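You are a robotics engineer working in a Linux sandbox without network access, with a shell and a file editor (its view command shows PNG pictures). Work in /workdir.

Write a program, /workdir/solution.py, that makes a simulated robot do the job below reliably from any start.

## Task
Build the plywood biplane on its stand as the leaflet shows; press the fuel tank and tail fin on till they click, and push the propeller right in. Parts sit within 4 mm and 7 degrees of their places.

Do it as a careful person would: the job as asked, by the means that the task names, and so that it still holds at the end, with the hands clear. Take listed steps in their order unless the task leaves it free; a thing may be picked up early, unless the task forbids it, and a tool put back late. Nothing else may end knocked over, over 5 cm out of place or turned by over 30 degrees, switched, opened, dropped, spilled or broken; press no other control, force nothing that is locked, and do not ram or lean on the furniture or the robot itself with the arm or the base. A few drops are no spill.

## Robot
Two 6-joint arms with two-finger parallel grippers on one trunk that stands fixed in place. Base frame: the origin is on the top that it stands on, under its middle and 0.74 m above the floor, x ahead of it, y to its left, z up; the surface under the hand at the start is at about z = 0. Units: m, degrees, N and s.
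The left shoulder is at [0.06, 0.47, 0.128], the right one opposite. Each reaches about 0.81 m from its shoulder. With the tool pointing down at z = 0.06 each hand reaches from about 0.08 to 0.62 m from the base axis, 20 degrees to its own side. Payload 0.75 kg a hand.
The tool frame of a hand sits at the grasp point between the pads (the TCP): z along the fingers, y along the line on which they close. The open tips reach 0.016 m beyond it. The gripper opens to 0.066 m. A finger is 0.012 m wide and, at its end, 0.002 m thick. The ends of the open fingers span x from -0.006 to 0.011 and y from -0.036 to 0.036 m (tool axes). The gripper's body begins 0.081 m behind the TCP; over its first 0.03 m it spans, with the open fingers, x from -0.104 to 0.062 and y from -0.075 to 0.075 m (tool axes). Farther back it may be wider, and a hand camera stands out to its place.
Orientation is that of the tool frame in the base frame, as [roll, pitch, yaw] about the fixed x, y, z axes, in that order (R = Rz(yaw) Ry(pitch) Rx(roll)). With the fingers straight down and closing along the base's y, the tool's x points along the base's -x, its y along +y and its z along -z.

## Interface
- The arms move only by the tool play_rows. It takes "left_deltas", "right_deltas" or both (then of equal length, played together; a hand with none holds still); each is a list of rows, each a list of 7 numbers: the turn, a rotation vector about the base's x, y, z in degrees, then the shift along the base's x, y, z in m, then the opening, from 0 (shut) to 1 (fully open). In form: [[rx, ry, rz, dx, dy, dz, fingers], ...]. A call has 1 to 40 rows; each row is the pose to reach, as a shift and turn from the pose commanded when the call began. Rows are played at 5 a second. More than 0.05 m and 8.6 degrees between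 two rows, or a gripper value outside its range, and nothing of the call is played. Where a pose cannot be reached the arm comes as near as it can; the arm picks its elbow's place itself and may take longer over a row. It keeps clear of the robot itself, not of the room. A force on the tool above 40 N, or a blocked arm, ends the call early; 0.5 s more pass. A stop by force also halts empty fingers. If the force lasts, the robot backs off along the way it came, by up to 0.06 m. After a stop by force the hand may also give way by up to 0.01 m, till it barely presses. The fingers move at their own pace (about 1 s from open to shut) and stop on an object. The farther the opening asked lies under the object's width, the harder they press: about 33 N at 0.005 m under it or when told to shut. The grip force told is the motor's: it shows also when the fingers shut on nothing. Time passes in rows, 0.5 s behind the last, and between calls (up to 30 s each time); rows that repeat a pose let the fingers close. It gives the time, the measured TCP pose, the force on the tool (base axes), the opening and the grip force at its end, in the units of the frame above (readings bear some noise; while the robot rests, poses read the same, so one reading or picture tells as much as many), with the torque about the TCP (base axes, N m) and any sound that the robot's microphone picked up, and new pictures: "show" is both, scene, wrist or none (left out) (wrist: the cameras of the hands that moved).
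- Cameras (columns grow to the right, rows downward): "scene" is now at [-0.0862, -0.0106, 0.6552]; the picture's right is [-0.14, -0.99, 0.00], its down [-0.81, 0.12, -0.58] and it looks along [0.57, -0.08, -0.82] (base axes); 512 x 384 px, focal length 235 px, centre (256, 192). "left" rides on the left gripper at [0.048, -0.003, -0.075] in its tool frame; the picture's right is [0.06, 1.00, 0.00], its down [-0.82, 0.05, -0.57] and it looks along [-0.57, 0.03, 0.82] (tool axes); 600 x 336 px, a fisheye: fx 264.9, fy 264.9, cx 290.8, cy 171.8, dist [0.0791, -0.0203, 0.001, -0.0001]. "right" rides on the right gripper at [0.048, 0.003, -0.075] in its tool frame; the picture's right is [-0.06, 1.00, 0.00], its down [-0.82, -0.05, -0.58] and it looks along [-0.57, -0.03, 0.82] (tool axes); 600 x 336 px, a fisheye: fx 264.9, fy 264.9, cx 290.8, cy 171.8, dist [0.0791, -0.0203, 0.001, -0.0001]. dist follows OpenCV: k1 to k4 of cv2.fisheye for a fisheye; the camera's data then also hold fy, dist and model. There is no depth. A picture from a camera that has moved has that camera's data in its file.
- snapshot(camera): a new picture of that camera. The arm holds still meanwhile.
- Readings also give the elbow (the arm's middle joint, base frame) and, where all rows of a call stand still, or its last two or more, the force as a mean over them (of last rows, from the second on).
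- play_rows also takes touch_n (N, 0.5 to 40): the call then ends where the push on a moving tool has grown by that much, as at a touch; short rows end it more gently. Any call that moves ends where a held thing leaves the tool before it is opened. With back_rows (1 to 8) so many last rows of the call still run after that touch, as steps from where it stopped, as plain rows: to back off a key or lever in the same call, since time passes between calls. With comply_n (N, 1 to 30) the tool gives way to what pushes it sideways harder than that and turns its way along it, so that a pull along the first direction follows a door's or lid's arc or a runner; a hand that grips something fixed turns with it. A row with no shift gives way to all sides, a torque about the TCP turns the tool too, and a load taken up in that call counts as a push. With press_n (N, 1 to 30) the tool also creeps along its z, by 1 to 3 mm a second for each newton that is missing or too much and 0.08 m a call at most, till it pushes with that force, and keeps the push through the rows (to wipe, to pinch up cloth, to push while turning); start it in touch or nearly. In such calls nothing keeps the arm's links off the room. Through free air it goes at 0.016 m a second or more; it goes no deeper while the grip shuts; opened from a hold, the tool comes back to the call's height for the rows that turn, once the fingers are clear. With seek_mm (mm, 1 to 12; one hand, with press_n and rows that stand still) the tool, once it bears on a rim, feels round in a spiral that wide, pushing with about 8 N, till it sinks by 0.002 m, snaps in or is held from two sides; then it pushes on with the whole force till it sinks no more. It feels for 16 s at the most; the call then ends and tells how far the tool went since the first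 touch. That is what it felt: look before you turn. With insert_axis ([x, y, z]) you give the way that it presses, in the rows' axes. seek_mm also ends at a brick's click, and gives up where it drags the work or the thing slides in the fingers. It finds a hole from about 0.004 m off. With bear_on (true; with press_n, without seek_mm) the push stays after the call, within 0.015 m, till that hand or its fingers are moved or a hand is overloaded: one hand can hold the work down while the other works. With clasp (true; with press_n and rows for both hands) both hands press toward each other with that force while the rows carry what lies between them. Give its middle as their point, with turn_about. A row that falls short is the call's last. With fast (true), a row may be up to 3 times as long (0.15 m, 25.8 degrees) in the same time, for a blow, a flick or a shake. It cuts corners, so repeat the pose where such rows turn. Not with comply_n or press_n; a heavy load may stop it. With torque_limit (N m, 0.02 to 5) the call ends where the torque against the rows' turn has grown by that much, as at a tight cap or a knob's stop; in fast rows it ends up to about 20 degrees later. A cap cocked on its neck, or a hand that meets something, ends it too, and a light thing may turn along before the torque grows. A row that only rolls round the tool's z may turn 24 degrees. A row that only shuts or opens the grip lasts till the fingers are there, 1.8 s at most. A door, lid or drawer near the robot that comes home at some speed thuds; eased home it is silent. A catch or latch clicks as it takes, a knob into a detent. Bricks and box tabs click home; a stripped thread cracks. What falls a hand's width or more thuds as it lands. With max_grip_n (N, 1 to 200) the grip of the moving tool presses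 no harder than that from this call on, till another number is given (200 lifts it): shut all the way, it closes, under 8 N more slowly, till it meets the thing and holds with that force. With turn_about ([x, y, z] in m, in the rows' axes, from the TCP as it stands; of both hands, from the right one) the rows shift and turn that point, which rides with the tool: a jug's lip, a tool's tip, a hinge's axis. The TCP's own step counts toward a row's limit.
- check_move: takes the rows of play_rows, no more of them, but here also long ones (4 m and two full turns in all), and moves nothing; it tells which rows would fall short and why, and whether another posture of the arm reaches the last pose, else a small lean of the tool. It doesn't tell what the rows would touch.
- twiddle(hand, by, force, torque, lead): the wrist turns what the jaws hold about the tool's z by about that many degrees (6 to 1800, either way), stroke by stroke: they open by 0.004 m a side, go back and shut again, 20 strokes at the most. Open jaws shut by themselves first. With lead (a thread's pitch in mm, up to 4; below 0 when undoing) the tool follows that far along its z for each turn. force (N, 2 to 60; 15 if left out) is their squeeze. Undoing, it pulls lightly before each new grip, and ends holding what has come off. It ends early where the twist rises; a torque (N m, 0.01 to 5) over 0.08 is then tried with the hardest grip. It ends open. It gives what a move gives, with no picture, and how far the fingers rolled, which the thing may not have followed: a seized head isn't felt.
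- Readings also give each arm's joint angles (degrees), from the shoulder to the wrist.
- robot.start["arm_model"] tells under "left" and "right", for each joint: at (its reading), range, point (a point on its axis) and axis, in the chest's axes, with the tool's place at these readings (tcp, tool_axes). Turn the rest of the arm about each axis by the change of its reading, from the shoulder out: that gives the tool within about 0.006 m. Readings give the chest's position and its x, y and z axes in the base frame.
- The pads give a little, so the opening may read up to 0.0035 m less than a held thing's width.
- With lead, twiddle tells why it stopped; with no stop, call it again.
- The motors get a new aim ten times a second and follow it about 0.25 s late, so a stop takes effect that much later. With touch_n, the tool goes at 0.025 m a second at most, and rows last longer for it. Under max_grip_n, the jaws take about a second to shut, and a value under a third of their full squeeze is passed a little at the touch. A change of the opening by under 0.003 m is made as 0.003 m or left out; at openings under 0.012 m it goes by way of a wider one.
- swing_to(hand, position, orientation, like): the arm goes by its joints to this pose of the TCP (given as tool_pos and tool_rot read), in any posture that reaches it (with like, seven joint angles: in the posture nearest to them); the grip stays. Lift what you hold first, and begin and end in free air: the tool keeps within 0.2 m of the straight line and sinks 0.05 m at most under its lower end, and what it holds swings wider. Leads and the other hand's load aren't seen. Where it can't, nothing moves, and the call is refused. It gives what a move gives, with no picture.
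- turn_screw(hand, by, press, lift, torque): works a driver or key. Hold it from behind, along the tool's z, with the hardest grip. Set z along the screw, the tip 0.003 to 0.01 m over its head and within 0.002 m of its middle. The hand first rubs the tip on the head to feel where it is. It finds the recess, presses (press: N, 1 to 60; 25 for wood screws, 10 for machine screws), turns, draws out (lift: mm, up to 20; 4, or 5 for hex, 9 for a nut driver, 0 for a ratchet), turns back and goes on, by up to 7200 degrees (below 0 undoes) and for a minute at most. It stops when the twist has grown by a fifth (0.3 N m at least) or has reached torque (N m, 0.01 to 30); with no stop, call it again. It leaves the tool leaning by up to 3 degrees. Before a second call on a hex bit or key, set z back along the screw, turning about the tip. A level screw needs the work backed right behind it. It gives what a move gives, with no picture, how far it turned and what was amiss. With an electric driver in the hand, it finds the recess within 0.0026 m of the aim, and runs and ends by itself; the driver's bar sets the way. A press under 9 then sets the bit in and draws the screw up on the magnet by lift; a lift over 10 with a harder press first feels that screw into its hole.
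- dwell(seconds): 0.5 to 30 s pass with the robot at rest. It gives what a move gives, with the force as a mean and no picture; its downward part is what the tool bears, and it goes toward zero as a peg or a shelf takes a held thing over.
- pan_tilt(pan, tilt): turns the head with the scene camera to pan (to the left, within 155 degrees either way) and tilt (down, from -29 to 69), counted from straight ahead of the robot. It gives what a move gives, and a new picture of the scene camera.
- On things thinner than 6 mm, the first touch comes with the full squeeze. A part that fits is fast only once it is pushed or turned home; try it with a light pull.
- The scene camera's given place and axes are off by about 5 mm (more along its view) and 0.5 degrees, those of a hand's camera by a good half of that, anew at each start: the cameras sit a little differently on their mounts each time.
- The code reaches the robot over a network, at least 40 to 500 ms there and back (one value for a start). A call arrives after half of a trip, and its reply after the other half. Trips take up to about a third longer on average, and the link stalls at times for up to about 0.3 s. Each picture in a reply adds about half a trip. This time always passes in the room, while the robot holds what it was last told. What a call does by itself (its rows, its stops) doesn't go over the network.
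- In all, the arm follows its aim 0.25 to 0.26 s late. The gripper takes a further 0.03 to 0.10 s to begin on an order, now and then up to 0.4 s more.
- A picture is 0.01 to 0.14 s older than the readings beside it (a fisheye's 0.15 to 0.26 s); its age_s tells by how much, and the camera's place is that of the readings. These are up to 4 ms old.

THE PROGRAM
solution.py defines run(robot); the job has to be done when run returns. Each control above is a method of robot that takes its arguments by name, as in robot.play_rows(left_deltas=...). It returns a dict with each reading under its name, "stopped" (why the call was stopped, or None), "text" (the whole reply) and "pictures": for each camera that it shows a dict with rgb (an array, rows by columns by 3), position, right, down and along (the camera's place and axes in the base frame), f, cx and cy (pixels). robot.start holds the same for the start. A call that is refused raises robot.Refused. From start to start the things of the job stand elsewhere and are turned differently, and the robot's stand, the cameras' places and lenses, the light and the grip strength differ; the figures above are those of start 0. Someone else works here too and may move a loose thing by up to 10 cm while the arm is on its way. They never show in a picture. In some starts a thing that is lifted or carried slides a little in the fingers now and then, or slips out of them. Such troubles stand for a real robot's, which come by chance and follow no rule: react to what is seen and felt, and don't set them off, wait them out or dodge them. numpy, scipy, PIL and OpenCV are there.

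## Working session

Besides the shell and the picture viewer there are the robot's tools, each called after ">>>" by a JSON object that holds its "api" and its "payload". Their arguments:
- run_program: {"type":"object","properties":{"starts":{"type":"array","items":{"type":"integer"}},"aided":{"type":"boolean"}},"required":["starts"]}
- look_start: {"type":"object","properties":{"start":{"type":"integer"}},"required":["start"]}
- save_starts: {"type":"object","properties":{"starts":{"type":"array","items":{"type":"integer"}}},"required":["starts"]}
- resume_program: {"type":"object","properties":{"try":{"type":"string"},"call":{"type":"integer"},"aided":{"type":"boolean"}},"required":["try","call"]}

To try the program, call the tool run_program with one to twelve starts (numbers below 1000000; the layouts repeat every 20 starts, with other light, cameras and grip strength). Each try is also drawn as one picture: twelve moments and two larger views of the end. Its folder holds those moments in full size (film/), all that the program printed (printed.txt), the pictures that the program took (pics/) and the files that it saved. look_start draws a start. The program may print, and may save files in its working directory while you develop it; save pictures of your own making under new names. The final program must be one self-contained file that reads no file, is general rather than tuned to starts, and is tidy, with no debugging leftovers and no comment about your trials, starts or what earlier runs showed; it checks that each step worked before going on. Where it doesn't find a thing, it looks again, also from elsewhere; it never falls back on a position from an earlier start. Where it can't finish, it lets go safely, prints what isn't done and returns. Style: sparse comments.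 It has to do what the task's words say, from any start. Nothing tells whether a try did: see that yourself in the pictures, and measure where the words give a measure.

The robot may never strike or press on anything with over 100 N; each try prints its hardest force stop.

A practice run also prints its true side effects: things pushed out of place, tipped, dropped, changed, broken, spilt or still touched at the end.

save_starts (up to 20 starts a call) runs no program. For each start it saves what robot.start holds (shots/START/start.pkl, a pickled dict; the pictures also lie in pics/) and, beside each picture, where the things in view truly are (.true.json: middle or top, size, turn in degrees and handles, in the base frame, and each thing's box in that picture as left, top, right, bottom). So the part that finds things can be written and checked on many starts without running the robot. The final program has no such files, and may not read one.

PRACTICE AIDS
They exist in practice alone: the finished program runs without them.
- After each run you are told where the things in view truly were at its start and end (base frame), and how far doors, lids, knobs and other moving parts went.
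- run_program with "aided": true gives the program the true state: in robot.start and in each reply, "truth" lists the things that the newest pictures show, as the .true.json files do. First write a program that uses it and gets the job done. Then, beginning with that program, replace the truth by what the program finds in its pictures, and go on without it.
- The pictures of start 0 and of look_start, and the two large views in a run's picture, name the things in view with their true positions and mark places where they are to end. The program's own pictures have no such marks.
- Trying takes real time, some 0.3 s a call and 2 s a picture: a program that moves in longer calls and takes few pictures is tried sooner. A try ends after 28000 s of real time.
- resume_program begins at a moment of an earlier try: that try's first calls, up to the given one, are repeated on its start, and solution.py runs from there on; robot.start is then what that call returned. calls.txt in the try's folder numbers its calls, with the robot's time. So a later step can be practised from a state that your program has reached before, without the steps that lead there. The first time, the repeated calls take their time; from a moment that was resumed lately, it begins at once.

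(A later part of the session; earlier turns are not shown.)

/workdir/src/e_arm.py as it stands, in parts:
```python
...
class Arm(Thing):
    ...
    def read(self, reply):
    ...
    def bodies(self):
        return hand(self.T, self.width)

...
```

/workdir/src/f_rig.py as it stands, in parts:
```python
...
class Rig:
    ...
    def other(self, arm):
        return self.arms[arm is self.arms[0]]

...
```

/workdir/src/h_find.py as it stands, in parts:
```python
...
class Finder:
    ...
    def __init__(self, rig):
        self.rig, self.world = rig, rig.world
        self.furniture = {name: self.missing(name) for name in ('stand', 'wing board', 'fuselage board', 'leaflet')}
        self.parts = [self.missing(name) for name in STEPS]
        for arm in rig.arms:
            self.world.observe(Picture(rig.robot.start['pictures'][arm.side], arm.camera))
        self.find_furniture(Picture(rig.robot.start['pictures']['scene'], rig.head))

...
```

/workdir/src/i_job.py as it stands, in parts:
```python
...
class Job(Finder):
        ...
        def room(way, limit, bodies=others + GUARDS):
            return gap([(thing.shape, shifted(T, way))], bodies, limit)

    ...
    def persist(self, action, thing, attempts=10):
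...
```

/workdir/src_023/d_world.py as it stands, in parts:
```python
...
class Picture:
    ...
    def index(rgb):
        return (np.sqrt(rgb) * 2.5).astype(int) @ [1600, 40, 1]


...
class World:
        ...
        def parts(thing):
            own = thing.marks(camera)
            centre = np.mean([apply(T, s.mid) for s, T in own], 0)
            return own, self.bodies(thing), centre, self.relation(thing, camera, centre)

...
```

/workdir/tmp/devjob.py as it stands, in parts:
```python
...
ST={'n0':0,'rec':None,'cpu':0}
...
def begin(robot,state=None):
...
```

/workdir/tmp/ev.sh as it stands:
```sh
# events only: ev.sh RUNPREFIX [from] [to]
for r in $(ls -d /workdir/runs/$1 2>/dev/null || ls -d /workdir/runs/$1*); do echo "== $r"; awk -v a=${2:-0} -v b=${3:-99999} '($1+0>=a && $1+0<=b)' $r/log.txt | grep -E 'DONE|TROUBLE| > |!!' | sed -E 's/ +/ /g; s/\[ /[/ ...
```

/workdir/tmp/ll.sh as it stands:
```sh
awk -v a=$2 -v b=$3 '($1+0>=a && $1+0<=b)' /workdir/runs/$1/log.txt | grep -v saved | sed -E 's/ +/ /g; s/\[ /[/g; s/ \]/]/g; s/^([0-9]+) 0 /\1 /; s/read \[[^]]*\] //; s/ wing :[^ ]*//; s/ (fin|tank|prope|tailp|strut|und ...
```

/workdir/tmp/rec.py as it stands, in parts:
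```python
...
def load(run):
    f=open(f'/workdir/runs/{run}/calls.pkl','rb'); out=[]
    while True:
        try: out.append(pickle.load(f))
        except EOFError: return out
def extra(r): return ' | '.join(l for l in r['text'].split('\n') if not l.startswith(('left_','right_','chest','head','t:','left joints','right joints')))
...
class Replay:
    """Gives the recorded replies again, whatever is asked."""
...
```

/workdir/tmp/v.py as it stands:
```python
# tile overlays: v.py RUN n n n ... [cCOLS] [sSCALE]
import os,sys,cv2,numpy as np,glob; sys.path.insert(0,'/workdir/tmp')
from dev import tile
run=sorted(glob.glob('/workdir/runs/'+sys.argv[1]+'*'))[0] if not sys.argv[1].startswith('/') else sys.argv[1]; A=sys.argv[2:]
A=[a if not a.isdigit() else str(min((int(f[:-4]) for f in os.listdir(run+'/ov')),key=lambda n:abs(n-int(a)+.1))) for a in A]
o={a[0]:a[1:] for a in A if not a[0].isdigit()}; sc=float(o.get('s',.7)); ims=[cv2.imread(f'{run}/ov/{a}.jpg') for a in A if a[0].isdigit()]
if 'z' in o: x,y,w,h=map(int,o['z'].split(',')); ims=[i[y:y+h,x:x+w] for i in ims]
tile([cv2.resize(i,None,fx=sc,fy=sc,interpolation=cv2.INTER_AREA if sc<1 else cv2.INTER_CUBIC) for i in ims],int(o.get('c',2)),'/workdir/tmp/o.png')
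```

```bash
cd /workdir; for r in runs/026*; do echo "== $r"; awk '/DONE fin/{f=1} f' $r/log.txt | grep -E 'stage|plan|TROUBLE|misfit prop| > ' | grep -v ' 14\. ' | sed -E 's/ +/ /g; s/\[ /[/g; s/ \]/]/g; s/read \[[^]]*\] //; s/ S \[.*//; s/^([0-9]+) [0-9]+ /\1 /; s/stage \[([^ ]+ [^ ]+ [^ ]+)[^]]*\]/(\1)/; s/ rot.*//; s/seen //' | awk '{printf "%s | ", $0} END{print ""}' | cut -c1-900; done
```

```text
== runs/026_start20
367 plan propeller 1.8 [('right', 6, [-32.0, -8.0, 10.0], [0.0, 0.0, -1.0])] | 377 plan propeller 1.6 [('right', 6, [-31.0, -8.0, 9.0], [0.0, 0.0, -1.0])] | 383 (2.6 -2.6 4.) [3.3 -7.1 3.5] | 385 (2.6 -2.6 4.) [3.7 -3.9 1.4] | 388 (-0.6 0.6 -1.) [3.1 -4.3 -0.5] | 390 (-2.6 2.6 -1.) [-0.6 -0.7 -4.2] | 392 (-0.3 -0.3 -4.7) [-0.3 0.4 -9.3] | 394 (0. 0. -22.) [-0.1 0.6 -21.8] | 402 misfit propeller [0.7 0.7 1.8 1.6] | 404 misfit tailplane [0.2 0.1 1.7 1.4] | 404 audit tailplane [-0.9 -0.2 0.5 1.2 -0.1 2.] | 
== runs/026_start21
521 plan propeller 1.8 [('right', 6, [32.0, -8.0, 10.0], [0.0, 0.0, -1.0])] | 532 plan propeller 1.2 [('right', 6, [33.0, -8.0, 10.0], [0.0, -0.0, -1.0])] | 538 (2.6 2.6 4.) [2.1 1.8 5.2] | 541 (-0.6 -0.6 -1.) [0.9 1.6 -3.9] | 543 (0.5 0.8 -4.4) [0.9 0.9 -10.5] | 545 (0. 0. -22.) [0.3 0.1 -22.4] | 552 misfit propeller [0.4 0.6 2. 0.3] | 554 audit tailplane [-0.8 0.1 0.3 0.6 -0.2 0.2] | 
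== runs/026_start22
379 plan propeller 5.6 [('right', 6, [32.0, -8.0, 10.0], [-0.7, 0.0, -0.7]), ('left', 6, [-19.0, -8.0, 10.0], [0.3, 0.0, -1.0])] | 390 plan propeller 5.1 [('right', 6, [32.0, -9.0, 8.0], [-0.7, 0.0, -0.7]), ('left', 6, [-19.0, -8.0, 10.0], [0.3, 0.0, -1.0])] | 407 plan propeller 0.9 [('left', 6, [-19.0, -8.0, 12.0], [0.3, -0.1, -0.9])] | 414 (2.6 -2.6 4.) [2.7 -0.7 4.1] | 416 (2.6 -2.6 4.) [2.9 -4. 4.6] | 418 (2.6 -2.6 4.) [1.7 -3.7 4.5] | 421 (-0.6 0.6 -1.) [0.4 -1.5 -1.9] | 423 (-1.8 2.6 -1.) [0.3 0.6 -2.7] | 425 (0.2 0.3 -3.2) [0.4 -1.2 -6.2] | 427 (0. 0. -22.) [0.2 -2. -21.9] | 434 misfit propeller [0.3 0.5 1.4 6.2] | 434 plan propeller 1.3 [('left', 6, [-32.0, -8.0, 10.0], [0.0, 0.0, -1.0])] | 447 (0. 0. -22.) [-0.9 -4.7 -21.5] | 454 misfit propeller [0.2 0.3 1.9 11.5] | 454 plan propeller 1.7 [('left', 6, [-32.0, -8.0, 10.0], [0.3, 0.0, -1.0])] | 466 (0. 0. -22.) [0.3 -3.1 -21.6] |
== runs/026_start23
436 plan propeller 2.3 [('right', 6, [-32.0, -8.0, 10.0], [0.3, 0.0, -1.0])] | 446 plan propeller 2.0 [('right', 6, [-31.0, -8.0, 9.0], [0.3, 0.0, -1.0])] | 452 (2.6 -2.6 4.) [0.4 -7.4 4.9] | 454 (2.6 -2.6 4.) [2.9 -4.9 3.1] | 456 (2.6 -2.6 4.) [3.2 -3.3 3.4] | 459 (-0.6 0.6 -1.) [3.1 -4.9 0.] | 461 (-2.6 2.6 -1.) [-0.8 -0.6 -1.] | 463 (-2.6 4. -1.) [-0.2 -0.3 -1.6] | 465 (-3.2 5.1 -1.) [0.2 -0.6 -4.] | 467 (0.1 -0.3 -4.5) [-0.6 0.6 -10.6] | 469 (0. 0. -22.) [-0.2 -0. -21.5] | 477 misfit propeller [0.4 0.7 1.8 11.] | 477 plan propeller 2.0 [('right', 6, [-32.0, -8.0, 10.0], [0.5, 0.0, -0.9])] | 490 (0. 0. -22.) [0. -0.3 -21.4] | 497 misfit propeller [0.3 0.6 1.2 2.7] | 499 misfit tailplane [0.2 -0. 0.4 0.2] | 499 audit tailplane [-2.1 -0.4 0.4 0.6 0.2 1.6] | 
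== runs/026_start24
388 plan propeller 3.1 [('right', 6, [19.0, -8.0, 10.0], [-0.3, 0.0, -1.0])] | 398 plan propeller 3.0 [('right', 6, [20.0, -9.0, 10.0], [-0.3, -0.1, -1.0])] | 404 (-2.6 -2.6 4.) [-3. -3. 3.1] | 407 (0.6 0.6 -1.) [-0.2 -2.3 -2.2] | 409 (1.6 2.6 -1.) [-0. -1.9 -1.2] | 411 (2.4 4.6 -1.) [0.6 -1.5 -0.4] | 413 (2.7 6.6 -1.) [3.2 2.2 1.] | 415 (0 0 10) [2.6 5.6 5.9] | 415 > withdraw propeller  | 419 (-2.6 2.6 4.) [-1.5 1.3 3.7] | 421 (-2.6 2.6 4.) [-1.4 2.5 3.7] | 424 TROUBLE the fuselage is not where it should be | 424 > recover propeller | 426 > look_over | 429 plan propeller 2.1 [('right', 6, [19.0, -8.0, 10.0], [-0.2, -0.0, -1.0])] | 435 (-2.6 -2.6 4.) [-2.4 -1.8 4.6] | 438 (0.6 0.6 -1.) [-0.2 -2.6 -2.6] | 440 (1.6 2.6 -1.) [-0.2 -2.3 -2.5] | 442 (2.6 4.6 -1.) [-0.2 -2.2 -2.6] | 444 (3.6 6.6 -1.) [1.4 7.9 -3.6] | 446 (0.7 4. -4.1) [0.1 -1.4 -6.3] | 448 (0. 0. -22.) [-0.2 -2.6 -21.6] | 455 
== runs/026_start25
363 plan propeller 8.0 [('right', 6, [32.0, -8.0, 10.0], [0.3, 0.0, -1.0]), ('left', 6, [-19.0, -8.0, 10.0], [0.3, 0.0, 1.0])] | 373 plan propeller 7.9 [('right', 6, [28.0, -8.0, 12.0], [0.3, 0.0, -0.9]), ('left', 6, [-19.0, -8.0, 10.0], [0.3, 0.0, 1.0])] | 389 plan propeller 2.8 [('left', 6, [-21.0, -9.0, 8.0], [0.2, -0.0, 1.0])] | 396 (-2.6 -2.6 4.) [-2.1 -4.2 4.3] | 398 (-2.6 -2.6 4.) [-2.9 -4.2 2.8] | 400 (-2.6 -2.6 4.) [-2. -5.3 3.9] | 403 (0.6 0.6 -1.) [0.1 -2.2 -2.6] | 405 (1.3 2.6 -1.) [0.2 -1.6 -1.7] | 407 (1.8 4.6 -1.) [-0. -1.5 -2.3] | 409 (2.7 6.6 -1.) [0.6 6.6 -1.7] | 411 (0 0 10) [3.3 -3.2 5.8] | 411 > withdraw propeller  | 415 (-2.6 2.6 4.) [-2.4 4.3 4.4] | 417 (-2.6 2.6 4.) [-1.2 1.4 3.7] | 419 (-2.6 2.6 4.) [-0.6 2.9 2.5] | 422 (0.6 -0.6 -1.) [2.2 -1.7 -0.3] | 424 (0 0 10) [1.8 0.6 9.4] | 424 > withdraw propeller  | 428 (2.6 -2.6 4.)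 [2.8 -3.9 5.7] | 431 (-0.6 0.6 -1.) [
== runs/026_start29
515 plan propeller 1.5 [('right', 6, [32.0, -8.0, 10.0], [0.0, 0.0, -1.0])] | 525 plan propeller 1.5 [('right', 6, [33.0, -9.0, 8.0], [-0.1, -0.0, -1.0])] | 531 (2.6 -2.6 4.) [3.1 -4.9 2.8] | 533 (2.6 -2.6 4.) [2.2 -3.5 2.8] | 536 (-0.6 0.6 -1.) [0.6 -1. -2.5] | 538 (-2. 2.4 -1.) [0.7 -0. -3.1] | 540 (0.3 -0. -3.6) [0.1 1.2 -5.4] | 542 (0. 0. -22.) [-0.9 0.8 -21.2] | 551 misfit propeller [0.6 0.5 1.5 0.8] | 551 audit tailplane [3.3 0.5 -0.7 0.2 0.5 -2.1] | 
== runs/026_start30
369 plan propeller 2.7 [('right', 6, [19.0, -8.0, 10.0], [-0.3, 0.0, -1.0])] | 379 plan propeller 2.6 [('right', 6, [21.0, -9.0, 8.0], [-0.3, -0.0, -0.9])] | 386 (2.6 2.6 4.) [2.8 1.5 4.] | 389 (-0.6 -0.6 -1.) [-0. -0.9 -2.5] | 391 (-0. -0.5 -3.) [-1.1 2.9 -7.9] | 393 (0. 0. -22.) [-1.5 1.5 -21.8] | 402 misfit propeller [0.7 0.5 2.6 0.7] | 406 audit tailplane [1.9 0.2 0.4 0.6 0.4 -0.7] | 
== runs/026_start31
382 plan propeller 1.2 [('right', 6, [32.0, -8.0, 10.0], [0.0, 0.0, -1.0])] | 393 plan propeller 1.2 [('right', 6, [33.0, -9.0, 10.0], [-0.0, -0.0, -1.0])] | 399 (-2.6 2.6 4.) [-3.2 1.4 3.2] | 402 (0.6 -0.6 -1.) [-0.3 -0.9 -3.3] | 404 (-0.2 -0.4 -3.8) [-0.2 -1.4 -5.9] | 406 (0. 0. -22.) [-0.1 -1.8 -21.8] | 413 misfit propeller [0.3 0.7 1.8 0.8] | 415 misfit tailplane [0.1 -0.1 0.6 0.3] | 415 audit tailplane [1.1 -0.2 0.7 0.9 0.3 -1.] | 
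== runs/026_start33
455 plan propeller 1.2 [('right', 6, [32.0, -8.0, 10.0], [0.0, 0.0, -1.0])] | 466 plan propeller 1.2 [('right', 6, [33.0, -9.0, 10.0], [-0.0, -0.0, -1.0])] | 472 (-2.6 -2.6 4.) [-3.2 -1.7 4.2] | 475 (0.6 0.6 -1.) [-0.3 -1.5 -3.5] | 477 (-0.1 -0.8 -4.) [0.4 -1.4 -9.7] | 479 (0. 0. -22.) [-0.3 -1.8 -22.] | 486 misfit propeller [0.5 0.6 1.8 0.6] | 490 audit tailplane [-2.1 -0.3 0.5 0.7 0.6 0.8] | 
== runs/026_start35
410 plan propeller 1.7 [('right', 6, [32.0, -8.0, 10.0], [0.0, 0.0, -1.0])] | 421 plan propeller 1.2 [('right', 6, [31.0, -8.0, 10.0], [-0.0, 0.0, -1.0])] | 427 (2.6 -2.6 4.) [1.8 -3.4 3.7] | 430 (-0.6 0.6 -1.) [-1.8 -1.2 -0.9] | 432 (-0.6 2.6 -1.) [-0.2 0.7 -4.] | 434 (-0.1 0.4 -4.5) [-0.3 -0.2 -9.8] | 436 (0. 0. -22.) [1.4 -0. -21.9] | 444 misfit propeller [0.6 0.4 1.8 1.7] | 448 misfit tailplane [0.1 -0. 0.4 0.3] | 448 audit tailplane [2.4 0. 0.2 0.4 0. -1.2] | 
== runs/026_start36
440 plan propeller 2.1 [('right', 6, [32.0, -8.0, 10.0], [-0.3, 0.0, -1.0])] | 450 plan propeller 1.8 [('right', 6, [32.0, -9.0, 9.0], [-0.3, -0.0, -1.0])] | 456 (2.6 -2.6 4.) [3.2 -5.7 3.5] | 458 (2.6 -2.6 4.) [3.3 -5.6 3.1] | 460 (2.6 -2.6 4.) [2.4 -5.2 3.9] | 463 (-0.6 0.6 -1.) [-1. 0.5 -0.8] | 465 (-0.6 0.9 -1.) [0. 0.9 -2.4] | 467 (0. 0.4 -2.9) [0.6 1.7 -10.9] | 469 (0. 0. -22.) [0.8 1.1 -21.7] | 477 misfit propeller [0.4 0.8 1.4 1.1] | 479 audit tailplane [2. 0.1 0.4 0.6 0.2 -1.9] | 
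```

```bash
cd /workdir; W=170 bash tmp/ev.sh 026_start29 | sed -n 6,40p; W=170 bash tmp/ev.sh 026_start33 | sed -n 6,40p; awk '/DONE fin/{f=1} f' runs/026_start22/log.txt | grep -E 'misfit prop'
```

```text
114 > withdraw lower wing 
131 DONE lower wing [-0.1 -0.2 0.1 0. 0.1 0.6]
166 DONE fuselage [-0.1 -0.4 -0. -0. 0.3 0.5]
200 DONE strut [-0.9 3. -0.4 -0.2 0.6 1.9]
230 DONE strut [0.5 0.9 -0.2 0. 0.3 -0.6]
254 TROUBLE the upper wing is not where it should be
254 > recover upper wing
255 552 > look_over
263 TROUBLE the upper wing is not where it should be
263 > recover upper wing
264 583 > look_over
277 > put_down left
285 > search upper wing
293 > drag upper wing
310 742 TROUBLE no free way for the left arm
358 DONE upper wing [0.5 -0.1 0.6 0.7 0. -0.]
386 TROUBLE the fuselage is not where it should be
386 > recover tank
406 959 !! play_rows heard: snap
411 DONE tank [0.3 -0.6 0.7 -0.1 -0.2 -0.2] clicks 1
461 DONE tailplane [3.9 0.3 0.3 0.1 0.3 -3.6] clicks 1
507 1182 !! play_rows heard: snap
512 DONE fin [2.6 0.3 0.9 0.2 0.2 -1.4] clicks 2
551 DONE propeller [-1.5 0.4 -0.6 0.6 0.7 -1.4] clicks 2
70 DONE undercarriage [-0.1 -0.2 -0.1 0. 0. 0.]
70 > move_aside fin
73 > drag fin
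88 > drag fin
100 > search fin
107 TROUBLE no way to pick the fin up
107 > recover fin
108 263 > move_aside fin
152 > put_down right
194 DONE lower wing [0.4 0.1 0.3 -0.1 -0.1 0.]
227 DONE fuselage [-0.3 -0.4 0.3 0.1 0. 0.4]
256 DONE strut [0.6 -1. -1. -0.1 1.5 -0.7]
285 DONE strut [-0.2 1. -0.1 -0. -0.2 -0.8]
323 DONE upper wing [0.4 -0.1 0.1 -0. 0.3 -0.1]
354 774 !! play_rows heard: snap
359 DONE tank [-0.2 -0.2 0.5 0.1 0.1 0.4] clicks 1
363 793 TROUBLE no free way for the left arm
363 793 > recover tailplane
401 DONE tailplane [-2.9 -0.3 0.2 0.1 -0.1 1.1] clicks 1
446 971 !! play_rows heard: snap
451 DONE fin [-2.9 0.2 1.6 0.2 -0.2 1.1] clicks 2
486 DONE propeller [1. -0.3 -0.5 0.9 0.4 1.6] clicks 2
434 0    misfit propeller [0.3 0.5 1.4 6.2]
454 0    misfit propeller [ 0.2  0.3  1.9 11.5]
473 0    misfit propeller [0.4 0.6 2.2 1.2]
```

```bash
cd /workdir; W=190 bash tmp/ll.sh 026_start29 240 312; W=190 bash tmp/ll.sh 026_start29 376 392; python3 tmp/v.py 026_start29 251 254 263 277 291 386 s.55 c2
```

```text
241 look *stand:0.00/0 lower:0.75/16 *upper:0.67/121
243 look *stand:0.00/0 lower:0.91/16 *upper:0.66/180
246 526 took upper wing w 46.8 [-0.4 -0. 0.7 -0.2 0.3 -0.4]
248 look *stand:1.00/17 *upper:0.77/194
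248 plan upper wing 6.6 [('left', 48, [-55.0, 0.0, 4.0], [-0.7, -0.0, -0.7]), ('right', 48, [0.0, 0.0, 3.0], [-0.0, 0.0, 1.0])]
251 look *stand:0.00/0 *upper:0.91/193
254 look *upper:0.30/192
254 TROUBLE the upper wing is not where it should be
254 > recover upper wing
255 552 > look_over
258 565 look stand:0.87/43 fusel:0.95/68 lower:0.90/33 fusel:0.85/70 upper:0.69/38
259 look stand:0.78/27 *upper:0.73/194
259 plan upper wing 6.6 [('left', 48, [-55.0, 0.0, 4.0], [-0.7, -0.0, -0.7]), ('right', 48, [0.0, 0.0, 3.0], [-0.0, 0.0, 1.0])]
261 look *stand:0.00/0 *upper:0.92/194
263 look *upper:0.24/194
263 TROUBLE the upper wing is not where it should be
263 > recover upper wing
264 583 > look_over
267 596 look stand:0.88/43 fusel:0.94/68 lower:0.90/32 fusel:0.86/69 upper:0.70/37
268 look stand:0.84/25 *upper:0.72/192
268 plan upper wing 6.7 [('left', 48, [-55.0, 0.0, 4.0], [-0.7, -0.0, -0.7]), ('right', 48, [0.0, 0.0, 3.0], [-0.0, 0.0, 1.0])]
270 look *stand:0.00/0 *upper:0.93/193
272 look *upper:0.29/192
272 TROUBLE the upper wing is not where it should be
272 > recover upper wing
273 613 > look_over
276 626 look stand:0.89/43 fusel:0.96/68 lower:0.90/31 fusel:0.86/69 upper:0.67/36
277 look stand:0.76/26 *upper:0.73/193
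277 > put_down left
277 plan upper wing 4.1 [('left', 48, [55.0, 0.0, 5.0], [-1.0, 0.0, -0.0]), ('right', 48, [0.0, 0.0, 3.0], [0.0, 0.0, -1.0])]
277 plan upper wing 2.5 [('right', 48, [0.0, 0.0, 3.0], [-0.5, 0.0, -0.9])]
277 plan upper wing 1.5 [('right', 48, [0.0, 0.0, 3.0], [-0.5, 0.0, -0.9])]
277 plan upper wing 3.4 [('right', 48, [25.0, 0.0, 3.0], [-0.7, 0.0, -0.7])]
277 plan upper wing 5.5 [('left', 48, [-55.0, 0.0, 3.0], [-0.7, 0.0, -0.7])]
277 plan upper wing 5.6 [('left', 48, [-55.0, 0.0, 3.0], [-0.7, 0.0, -0.7])]
277 plan upper wing 2.3 [('right', 48, [0.0, 0.0, 3.0], [-0.3, 0.0, -1.0])]
277 plan upper wing 5.5 [('left', 48, [-55.0, 0.0, 3.0], [-0.7, 0.0, -0.7])]
277 plan upper wing 6.3 [('left', 48, [-55.0, 0.0, 1.0], [-0.7, 0.0, -0.7])]
277 plan upper wing 5.6 [('left', 48, [-55.0, 0.0, 3.0], [-0.7, 0.0, -0.7])]
285 look stand:0.51/25 *upper:0.07/133
285 > search upper wing
287 665 look stand:0.89/43 fusel:0.94/69 lower:0.90/31 fusel:0.87/69
290 look
290 identify upper wing False [122. 217. 122.] [1. -0. 0.01]
290 identify upper wing True [14. 142. 26.] [0. -1. -0.]
293 look stand:0.82/71 fusel:1.00/22 lower:0.52/40 fusel:0.81/65 *upper:0.83/230
293 > drag upper wing
295 look *stand:0.90/81 *upper:0.81/331
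298 look *upper:0.84/382
304 look stand:0.93/61 fusel:0.96/24 lower:0.84/37 fusel:0.84/57
304 identify upper wing True [6. 153. 4.] [-0.01 -0.01 1.]
308 look *upper:0.86/223
308 plan upper wing 8.1 [('left', 48, [-25.0, 0.0, 5.0], [0.0, 0.0, -1.0]), ('right', 48, [0.0, 0.0, 3.0], [-0.0, 0.0, 1.0])]
310 742 TROUBLE no free way for the left arm
310 742 > recover upper wing
376 look *stand:0.69/72 *tank:0.85/99
380 908 took tank w 18.7 [-0. -0.2 -0.5 0.1 0.1 0.]
382 look *stand:0.81/74 lower:0.56/13 *tank:0.80/100
382 plan tank 1.5 [('left', 20, [-0.0, -1.0, 7.0], [-0.0, -0.3, -1.0])]
384 look *stand:1.00/15 fusel:0.99/59 *fusel:0.71/48 upper:0.88/246 *tank:0.58/97
384 stage [2.6 -2.6 14. 1. 0. 0. 0.] seen [4.5 -0.5 42.2] rot [1.2 -0.1 0.5] S [294.7 -95.3]
386 look *stand:0.00/0 fusel:0.98/38 lower:0.84/30 *fusel:0.41/41 upper:0.82/381 *tank:0.61/97
386 TROUBLE the fuselage is not where it should be
386 > recover tank
388 923 > look_over
390 928 look stand:0.87/40 fusel:0.96/68 lower:0.78/17 fusel:0.75/45 upper:0.64/53
391 look stand:0.76/25 *tank:0.93/99
391 plan tank 1.5 [('left', 20, [0.0, 1.0, 7.0], [-0.0, 0.3, -1.0])]
```

View /workdir/tmp/o.png

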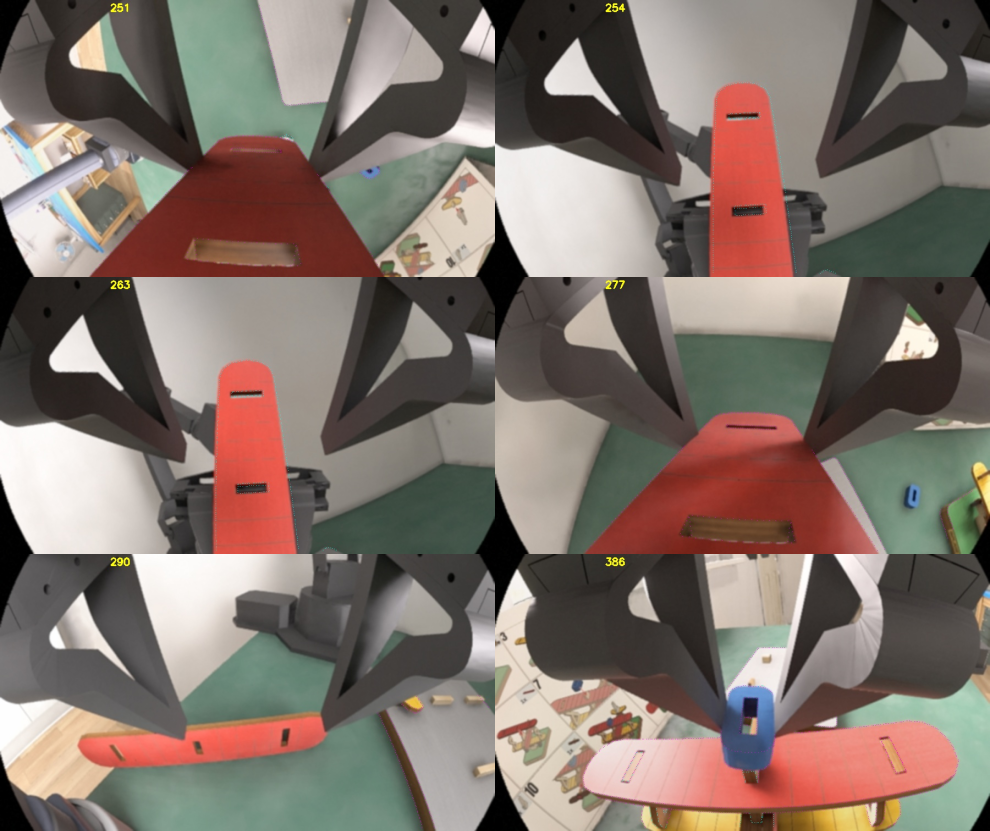

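```bash
cd /workdir; cat tmp/rec.py; sed -n 1,40p tmp/dev.py; ls runs/026_start29 | head -30
```

```text
import pickle, time, atexit
class Rec:
    """Records all calls and replies (dev only)."""
    def __init__(s,robot): s.r=robot; s.start=robot.start; s.Refused=robot.Refused; s.f=open('calls.pkl','wb'); pickle.dump(('start',{},robot.start),s.f); s.n=0; s.last=robot.start; s.truth=robot.start.get('truth')
    def __getattr__(s,k):
        def f(**kw):
            r=getattr(s.r,k)(**kw); s.n+=1; s.last=r; pickle.dump((k,kw,r),s.f); s.f.flush()
            if r.get('truth'): s.truth=r['truth']
            return r
        return f
def load(run):
    f=open(f'/workdir/runs/{run}/calls.pkl','rb'); out=[]
    while True:
        try: out.append(pickle.load(f))
        except EOFError: return out
def extra(r): return ' | '.join(l for l in r['text'].split('\n') if not l.startswith(('left_','right_','chest','head','t:','left joints','right joints')))
class End(BaseException): pass
class Replay:
    """Gives the recorded replies again, whatever is asked."""
    class Refused(Exception): pass
    def __init__(s,run): s.C=load(run); s.start=s.C[0][2]; s.n=0
    def __getattr__(s,k):
        def f(**kw):
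            s.n+=1
            if s.n>=len(s.C) or s.C[s.n][0]!=k: raise End('call %d %s'%(s.n,k))
            return s.C[s.n][2]
        return f
import sys, pickle, json, time; sys.path.insert(0,'/workdir/src')
from e_arm import *
np.set_printoptions(precision=2,suppress=True,linewidth=170)
NAMES={'biplane stand':'stand','wing parts board':'wing board','fuselage parts board':'fuselage board','wing strut':'strut','tail fin':'fin','fuel tank':'tank','biplane leaflet':'leaflet'}
def tpose(t): return pose(rz(np.radians(t['yaw'])),[*t['centre'][:2],t['foot_top_z'][0]])
def truth(st): return json.load(open(f'/workdir/shots/{st}/pics/000_scene.true.json'))['things']
def start(st): return pickle.load(open(f'/workdir/shots/{st}/start.pkl','rb'))
def draw(pic,world,sc=2,things=None,crop=None):
    im=cv2.resize((255*(pic.image[...,::-1]/255.)**.8).astype(np.uint8),None,fx=sc,fy=sc,interpolation=cv2.INTER_CUBIC)
    for t in things or world.things:
        own=t.marks(pic.camera) if hasattr(t,'marks') else t.bodies()
        if not own: continue
        e=Outline(pic,pic.camera.pose(),own,world.bodies(t),np.zeros(3),2.5)
        for u in np.round((e.uv+.5)*sc-.5).astype(int): im[u[1]:u[1]+1+(sc>1.5),u[0]:u[0]+1+(sc>1.5)]=(255,0,255) if t.seen else (255,255,0)
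    if crop: im=im[int(crop[1]*sc):int(crop[3]*sc),int(crop[0]*sc):int(crop[2]*sc)]
    return im[::-1,::-1].copy() if pic.lens is not None else im
def tile(ims,cols,out):
    H=max(i.shape[0] for i in ims);W=max(i.shape[1] for i in ims)
    ims=[cv2.copyMakeBorder(i,0,H-i.shape[0],0,W-i.shape[1],0) for i in ims]
    while len(ims)%cols: ims.append(ims[0]*0)
    cv2.imwrite(out,np.vstack([np.hstack(ims[j:j+cols]) for j in range(0,len(ims),cols)]))
calls.pkl
calls.txt
film
film.png
log.txt
ov
pics
printed.txt
solution.py
state_0.pkl
state_1.pkl
state_10.pkl
state_2.pkl
state_3.pkl
state_4.pkl
state_5.pkl
state_6.pkl
state_7.pkl
state_8.pkl
state_9.pkl
```

```bash
cd /workdir; cat > tmp/t20.py <<'E'
import glob,re,numpy as np
rows=[]
for f in sorted(glob.glob('/workdir/runs/026*/log.txt')):
    L=open(f).read().split('\n'); done=0
    for i,l in enumerate(L):
        if ' DONE ' in l: done+=1
        if i+1<len(L) and ' look ' in l and (' stage ' in L[i+1] or 'is not where' in L[i+1]):
            it=re.findall(r'(\*?)([a-z][a-z ]{2,4}):([\d.]+)/(\d+)',l)
            names=['stand','under','lower','fusel','strut','strut','upper','tank','tailp','fin'][:done+1]
            use=[(n,float(s),int(c)) for st,n,s,c in it if n.strip() in names]
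            if 'fusel' in names:
                k=[j for j,u in enumerate(use) if u[0]=='fusel']
                if len(k)==2: use.pop(k[0])
            if done in(3,4):
                k=[j for j,u in enumerate(use) if u[0]=='strut' and u[2]>80]
                if k: use.pop(k[-1])
            n=sum(u[2] for u in use); rows.append((sum(u[1]*u[2] for u in use)/max(n,1),n,f[24:31],l.split()[0],done))
rows.sort()
print(len(rows),np.percentile([r[0] for r in rows],[1,2,5,10,50]).round(2))
for r in rows[:32]: print('%.2f %d %s %s %d |'%r,end=' ')
E
python3 tmp/t20.py
```

```text
1005 [0.37 0.55 0.7  0.74 0.87]
0.00 0 9/log.t 254 5 | 0.00 0 9/log.t 263 5 | 0.00 0 9/log.t 272 5 | 0.21 97 1/log.t 186 4 | 0.26 261 4/log.t 415 9 | 0.30 347 4/log.t 424 9 | 0.32 340 4/log.t 421 9 | 0.34 85 3/log.t 160 3 | 0.34 333 4/log.t 419 9 | 0.36 365 5/log.t 409 9 | 0.37 266 4/log.t 444 9 | 0.44 348 4/log.t 417 9 | 0.44 91 3/log.t 176 3 | 0.45 325 4/log.t 467 9 | 0.48 273 4/log.t 446 9 | 0.48 234 4/log.t 413 9 | 0.51 227 4/log.t 409 9 | 0.51 270 5/log.t 433 9 | 0.53 228 4/log.t 411 9 | 0.54 370 2/log.t 423 9 | 0.55 339 5/log.t 405 9 | 0.55 337 5/log.t 407 9 | 0.58 558 5/log.t 413 9 | 0.61 208 6/log.t 418 8 | 0.61 378 5/log.t 436 9 | 0.62 188 6/log.t 420 8 | 0.62 366 5/log.t 434 9 | 0.66 285 0/log.t 393 9 | 0.66 303 4/log.t 448 9 | 0.66 279 4/log.t 431 9 | 0.67 247 4/log.t 442 9 | 0.67 223 6/log.t 111 2 | 
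```

```bash
cd /workdir; cat > tmp/t21.py <<'E'
import sys; sys.path[:0]=['/workdir/src','/workdir/tmp']
from dev import *
from rec import *
from i_job import *
C=load('026_start29')
n,job=pickle.load(open('runs/026_start29/state_5.pkl','rb'))
for a in job.rig.arms: print(a.side,a.camera.mat)
for k in (254,251,290,386):
    d=list(C[k][2]['pictures'].items())[0]; im=np.asarray(d[1]['rgb'])[::-1,::-1]
    cam=job.rig.arms[d[0]=='right'].camera
    p=Picture(d[1],cam)
    for (u,v) in {254:[(300,120),(300,220),(230,150)],251:[(300,260)],290:[(200,235)],386:[(300,270),(150,260)]}[k]:
        c=p.image[::-1,::-1][v,u]; print(k,d[0],cam.mat.round(),c.round(),dict(zip(MATERIALS,p.table[Picture.index(c)].round(1).tolist())))
E
OMP_NUM_THREADS=1 python3 tmp/t21.py
```

```text
left [104.98 136.79 115.03]
right [ 86.61 112.78  97.9 ]
254 right [43. 58. 48.] [215.  72.  63.] {'mat': 72.19999694824219, 'edge': 25.0, 'ply': 52.099998474121094, 'grey': 73.4000015258789, 'green': 67.4000015258789, 'yellow': 28.600000381469727, 'red': 7.800000190734863, 'white': 76.19999694824219, 'blue': 75.69999694824219, 'dark': 69.80000305175781, 'brass': 27.799999237060547}
254 right [43. 58. 48.] [205.  60.  49.] {'mat': 75.0, 'edge': 29.399999618530273, 'ply': 58.20000076293945, 'grey': 82.4000015258789, 'green': 70.69999694824219, 'yellow': 30.899999618530273, 'red': 6.099999904632568, 'white': 87.69999694824219, 'blue': 77.69999694824219, 'dark': 72.69999694824219, 'brass': 31.200000762939453}
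254 right [43. 58. 48.] [180. 173. 169.] {'mat': 18.799999237060547, 'edge': 23.299999237060547, 'ply': 6.5, 'grey': 5.300000190734863, 'green': 24.600000381469727, 'yellow': 28.700000762939453, 'red': 38.20000076293945, 'white': 1.600000023841858, 'blue': 23.299999237060547, 'dark': 29.600000381469727, 'brass': 26.0}
251 left [105. 137. 115.] [81. 21. 16.] {'mat': 93.30000305175781, 'edge': 18.700000762939453, 'ply': 64.30000305175781, 'grey': 143.39999389648438, 'green': 68.0999984741211, 'yellow': 34.900001525878906, 'red': 1.2999999523162842, 'white': 160.89999389648438, 'blue': 64.80000305175781, 'dark': 36.70000076293945, 'brass': 19.899999618530273}
290 right [ 90. 120. 104.] [250.  90.  77.] {'mat': 82.4000015258789, 'edge': 24.399999618530273, 'ply': 58.5, 'grey': 102.30000305175781, 'green': 73.19999694824219, 'yellow': 29.899999618530273, 'red': 0.5, 'white': 109.0999984741211, 'blue': 81.0, 'dark': 79.30000305175781, 'brass': 29.0}
386 left [142. 182. 157.] [218.  88.  75.] {'mat': 68.69999694824219, 'edge': 12.899999618530273, 'ply': 38.0, 'grey': 85.9000015258789, 'green': 58.70000076293945, 'yellow': 22.899999618530273, 'red': 0.20000000298023224, 'white': 95.5, 'blue': 66.9000015258789, 'dark': 57.29999923706055, 'brass': 21.0}
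386 left [142. 182. 157.] [236. 204. 201.] {'mat': 11.300000190734863, 'edge': 6.800000190734863, 'ply': 4.5, 'grey': 3.4000000953674316, 'green': 5.0, 'yellow': 6.300000190734863, 'red': 6.0, 'white': 4.099999904632568, 'blue': 9.399999618530273, 'dark': 4.5, 'brass': 8.5}
```

```bash
cd /workdir; W=190 bash tmp/ll.sh 026_start33 357 372;  W=190 bash tmp/ll.sh 026_start29 308 322; W=170 bash tmp/ll.sh 026_start33 70 160 | grep -v "plan fin" | head -50; cat > tmp/t22.py <<'E'
import sys,os; sys.path[:0]=['/workdir/src','/workdir/tmp']
os.makedirs('/tmp/rp',exist_ok=True); os.chdir('/tmp/rp')
from devjob import *
run,k=sys.argv[1],int(sys.argv[2])
R=Replay(run); job=begin(R,'%s/state_%s.pkl'%(run,k)); R.n=ST['n0']
for a in job.rig.arms: a.adrift=False
f=Rig.route
def route(rig,arm,goal):
    try: return f(rig,arm,goal)
    except Trouble:
        obs=rig.world.bodies(arm,arm.held); o=rig.other(arm); s=arm.q+arm.bias
        print('start',s/DEG,'goal',goal/DEG,'other',o.q/DEG,'bold',rig.boldness,'wall',rig.wall)
        print('tool',fk(arm.side,s)[:3,3],fk(arm.side,goal)[:3,3])
        for u in np.linspace(0,1,11):
            q=s+(goal-s)*u; print(u,[round(1e3*rig.room(arm,q,ob,.03,partner=p),1) for ob,p in ((obs,o.q),(obs,None),([],None))])
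        traceback.print_stack(limit=5); sys.exit()
Rig.route=route
job.persist(job.fit,job.parts[k])
E
OMP_NUM_THREADS=1 python3 tmp/t22.py 026_start33 7 2>&1 | cut -c1-200;
```

```text
359 look *stand:0.00/0 fusel:0.97/61 lower:0.70/138 *fusel:0.77/76 upper:0.94/325 *tank:0.86/81
359 DONE tank [-0.2 -0.2 0.5 0.1 0.1 0.4] clicks 1
362 look *tailp:0.79/135
362 plan tailplane 11.5 [('left', 34, [0.0, 0.0, 5.0], [-0.3, 0.0, -1.0]), ('right', 6, [-28.0, 9.0, 3.0], [0.9, -0.5, 0.0])]
363 793 TROUBLE no free way for the left arm
363 793 > recover tailplane
367 look *tailp:0.76/137
367 plan tailplane 11.9 [('left', 34, [0.0, 0.0, 5.0], [-0.5, 0.0, -0.9]), ('right', 6, [-28.0, 9.0, 3.0], [0.9, -0.5, 0.0])]
370 look *tailp:0.94/121
372 look *tailp:0.94/144
308 look *upper:0.86/223
308 plan upper wing 8.1 [('left', 48, [-25.0, 0.0, 5.0], [0.0, 0.0, -1.0]), ('right', 48, [0.0, 0.0, 3.0], [-0.0, 0.0, 1.0])]
310 742 TROUBLE no free way for the left arm
310 742 > recover upper wing
313 look stand:0.90/71 fusel:0.96/44 lower:0.59/37 fusel:0.84/27 *upper:0.87/315
313 plan upper wing 8.2 [('left', 48, [55.0, 0.0, 5.0], [0.0, 0.0, -1.0]), ('right', 48, [0.0, 0.0, 3.0], [0.3, 0.0, 1.0])]
316 look *upper:0.92/146
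318 look *upper:0.91/172
322 773 took upper wing w 46.8 [0.1 -0. 0.9 -0.1 -0. -0.1]
70 look *stand:1.00/130 fusel:1.00/33 *under:0.92/247 fusel:0.91/122
70 DONE undercarriage [-0.1 -0.2 -0.1 0. 0. 0.] clicks 0
70 > move_aside fin
73 look stand:1.00/76 lower:0.70/110 upper:0.65/65 *fin:0.91/85
73 > drag fin
76 look *stand:0.95/120 lower:0.82/68 fusel:0.73/23 upper:0.70/146 *fin:0.81/85
79 look stand:0.94/57 lower:0.86/108 upper:0.70/141 *fin:0.61/75
85 look stand:0.91/180 fusel:0.95/38 upper:0.96/39
85 identify fin True [277. 115. 9.] [0.98 0.03 -0.22]
88 look stand:1.00/72 lower:0.64/142 upper:0.76/158 *fin:0.85/109
88 > drag fin
91 look *stand:0.96/119 lower:0.82/68 fusel:0.69/17 upper:0.70/147 *fin:0.93/83
94 look stand:0.97/97 lower:0.84/99 upper:0.71/138 *fin:0.81/63
100 look stand:0.96/230 upper:0.81/82
100 identify fin False [278. 112. 5.] [0.95 0.23 -0.22]
100 identify fin False [278. 112. 5.] [0.95 0.23 -0.22]
100 > search fin
102 250 look stand:0.95/52 fusel:0.99/60 lower:0.95/42 fusel:0.88/34 upper:0.90/60
104 look stand:0.95/106 lower:0.84/132 fusel:0.86/29 upper:0.68/161
104 identify fin True [278. 113. 3.] [0.99 0.1 -0.09]
107 look stand:1.00/74 lower:0.68/121 upper:0.75/135 *fin:0.89/109
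107 TROUBLE no way to pick the fin up
107 > recover fin
108 263 > move_aside fin
110 look stand:1.00/82 lower:0.71/112 upper:0.75/135 *fin:0.86/86
110 > drag fin
113 look *stand:0.94/117 lower:0.82/65 fusel:0.66/18 upper:0.70/150 *fin:0.93/83
116 look stand:0.95/79 lower:0.84/110 upper:0.71/137 *fin:0.71/76
123 look stand:0.90/185 fusel:0.90/34 upper:0.98/36
123 identify fin True [281. 114. 9.] [0.97 0.05 -0.22]
126 look stand:1.00/75 lower:0.62/137 upper:0.78/155 *fin:0.81/107
126 > drag fin
129 look *stand:0.94/149 lower:0.82/63 fusel:0.72/15 upper:0.69/148 *fin:0.95/85
132 look stand:0.95/144 lower:0.85/88 upper:0.71/142 *fin:0.71/64
139 look stand:0.91/197 fusel:1.00/12 fusel:0.92/34 upper:1.00/30
139 identify fin True [283. 113. 9.] [0.97 0.07 -0.22]
142 look stand:1.00/74 lower:0.61/130 upper:0.78/152 *fin:0.82/106
145 look *stand:0.93/87 upper:0.79/96 *fin:0.89/105
147 look *stand:0.93/84 upper:0.77/103 *fin:0.88/120
150 365 took fin w 27.0 [0.7 -0. -0.3 -0.1 -0. 0.]
152 look *stand:1.00/72 upper:0.81/88 *fin:0.63/128
152 > put_down right
159 look stand:0.98/72 lower:0.38/13 *fin:0.75/88
  File "/workdir/src/i_job.py", line 256, in pick
    self.take(arm, thing, grip)
  File "/workdir/tmp/devjob.py", line 14, in g
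    r=f(*a,**k)
  File "/workdir/src/i_job.py", line 195, in take
    rig.travel(arm, target(.05))
  File "/workdir/src/f_rig.py", line 194, in travel
    path = self.route(arm, ik(arm.side, T))
  File "/workdir/tmp/t22.py", line 16, in route
    traceback.print_stack(limit=5); sys.exit()
start [-23.05 -20.95 136.99 -14.65  70.24 117.91] goal [-56.24 -10.71 131.1    6.49  73.69  24.86] other [27.56 -8.49 97.39  0.14 91.59 27.67] bold 0.0 wall 0.565
tool [0.22 0.35 0.1 ] [0.2  0.3  0.09]
0.0 [30.0, 30.0, 30.0]
0.1 [np.float64(18.4), np.float64(18.4), np.float64(18.4)]
0.2 [np.float64(7.5), np.float64(7.5), np.float64(7.5)]
0.30000000000000004 [np.float64(-0.7), np.float64(-0.7), np.float64(-0.7)]
0.4 [np.float64(-6.1), np.float64(-6.1), np.float64(-6.1)]
0.5 [np.float64(-8.9), np.float64(-8.9), np.float64(-8.9)]
0.6000000000000001 [np.float64(-9.0), np.float64(-9.0), np.float64(-9.0)]
0.7000000000000001 [np.float64(-6.7), np.float64(-6.7), np.float64(-6.7)]
0.8 [np.float64(-1.9), np.float64(-1.9), np.float64(-1.9)]
0.9 [np.float64(5.2), np.float64(5.2), np.float64(5.2)]
1.0 [np.float64(14.5), np.float64(14.5), np.float64(14.5)]
```

```bash
cd /workdir; python3 tmp/v.py 026_start33 73 79 85 147 s.62 c2; OMP_NUM_THREADS=1 python3 - <<'E'
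import sys; sys.path[:0]=['/workdir/src','/workdir/tmp']
from rec import *
C=load('026_start33')
for k in range(79,85):
    r=C[k][2]; s='left' if 'left_deltas' in C[k][1] else 'right'
    print(k,C[k][0],s,r.get(s+'_tool_pos'),r.get(s+'_tool_rot'),r.get(s+'_contact_force'),r.get(s+'_width'),len(C[k][1].get(s+'_deltas',[])))
E
```

```text
79 snapshot right None None None None 0
80 play_rows left [0.2753, 0.1085, 0.0307] [-178.9, 0.6, 124.6] [0.6, -1.5, -0.6] 0.0 11
81 play_rows left [0.3571, 0.0782, 0.0206] [-178.9, 0.0, 124.3] [-2.8, 4.2, -0.9] 0.0 39
82 play_rows left [0.3588, 0.0772, 0.0528] [-179.0, 0.3, 124.2] [-1.5, 1.2, -2.7] 0.0 10
83 play_rows left [0.3305, 0.1287, 0.1349] [-179.1, 16.1, 120.2] [4.6, -6.9, 0.4] 0.0 10
84 play_rows left [0.3302, 0.1289, 0.1345] [-178.9, 16.4, 120.3] [2.6, -3.6, -1.2] 0.066 3
```

View /workdir/tmp/o.png

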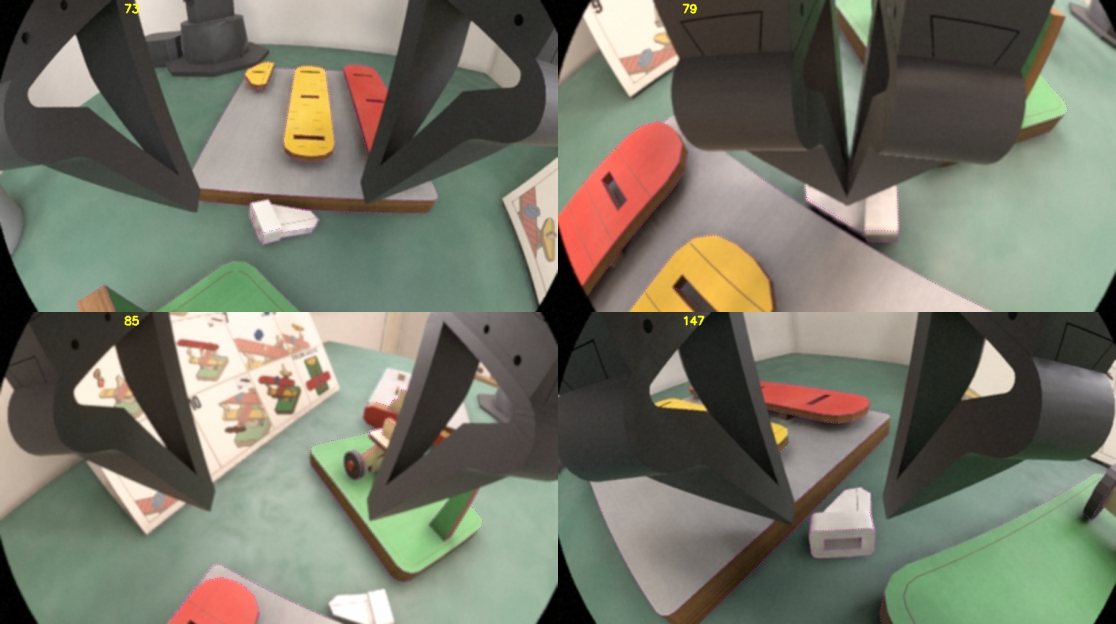

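```bash
cd /workdir; OMP_NUM_THREADS=1 python3 - <<'E'
import sys; sys.path[:0]=['/workdir/src','/workdir/tmp']
from rec import *
C=load('026_start29')
for k in range(276,285):
    r=C[k][2]; s='left' if 'left_deltas' in C[k][1] else 'right'
    print(k,C[k][0],s,r.get(s+'_tool_pos'),r.get(s+'_tool_rot'),r.get(s+'_contact_force'),r.get(s+'_width'),len(C[k][1].get(s+'_deltas',[])),extra(r)[:100] if C[k][0]!='snapshot' else '')
E
python3 tmp/v.py 026_start29 285 287 s.62 c2
```

```text
276 pan_tilt right [0.3432, -0.3156, 0.2377] [-180.0, 1.8, -177.0] [4.8, 4.0, 2.0] 0.064 0 
277 snapshot right None None None None 0 
278 play_rows left [0.1297, 0.211, 0.1129] [-176.3, -45.8, 119.0] [-0.6, 1.0, 1.6] 0.0468 18 
279 play_rows left [0.1276, 0.2114, 0.0805] [-176.2, -46.8, 118.7] [0.5, -1.0, 0.6] 0.0468 13 
280 play_rows left [0.1276, 0.2115, 0.0805] [-176.2, -46.8, 118.7] [0.7, -1.7, -1.3] 0.0597 3 
281 play_rows left [0.1433, 0.1886, 0.1098] [-176.2, -46.4, 118.4] [-1.0, 2.5, -1.2] 0.0597 10 
282 play_rows left [0.0862, 0.1868, 0.2563] [171.4, 11.3, -146.8] [1.0, -7.6, 3.6] 0.0597 40 
283 play_rows left [0.0932, 0.1997, 0.2081] [176.8, 15.4, -136.0] [-0.8, -6.3, 2.6] 0.0597 7 
284 play_rows left [0.0931, 0.1998, 0.2081] [176.8, 15.4, -136.0] [0.0, -1.0, -0.3] 0.0659 3 
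```

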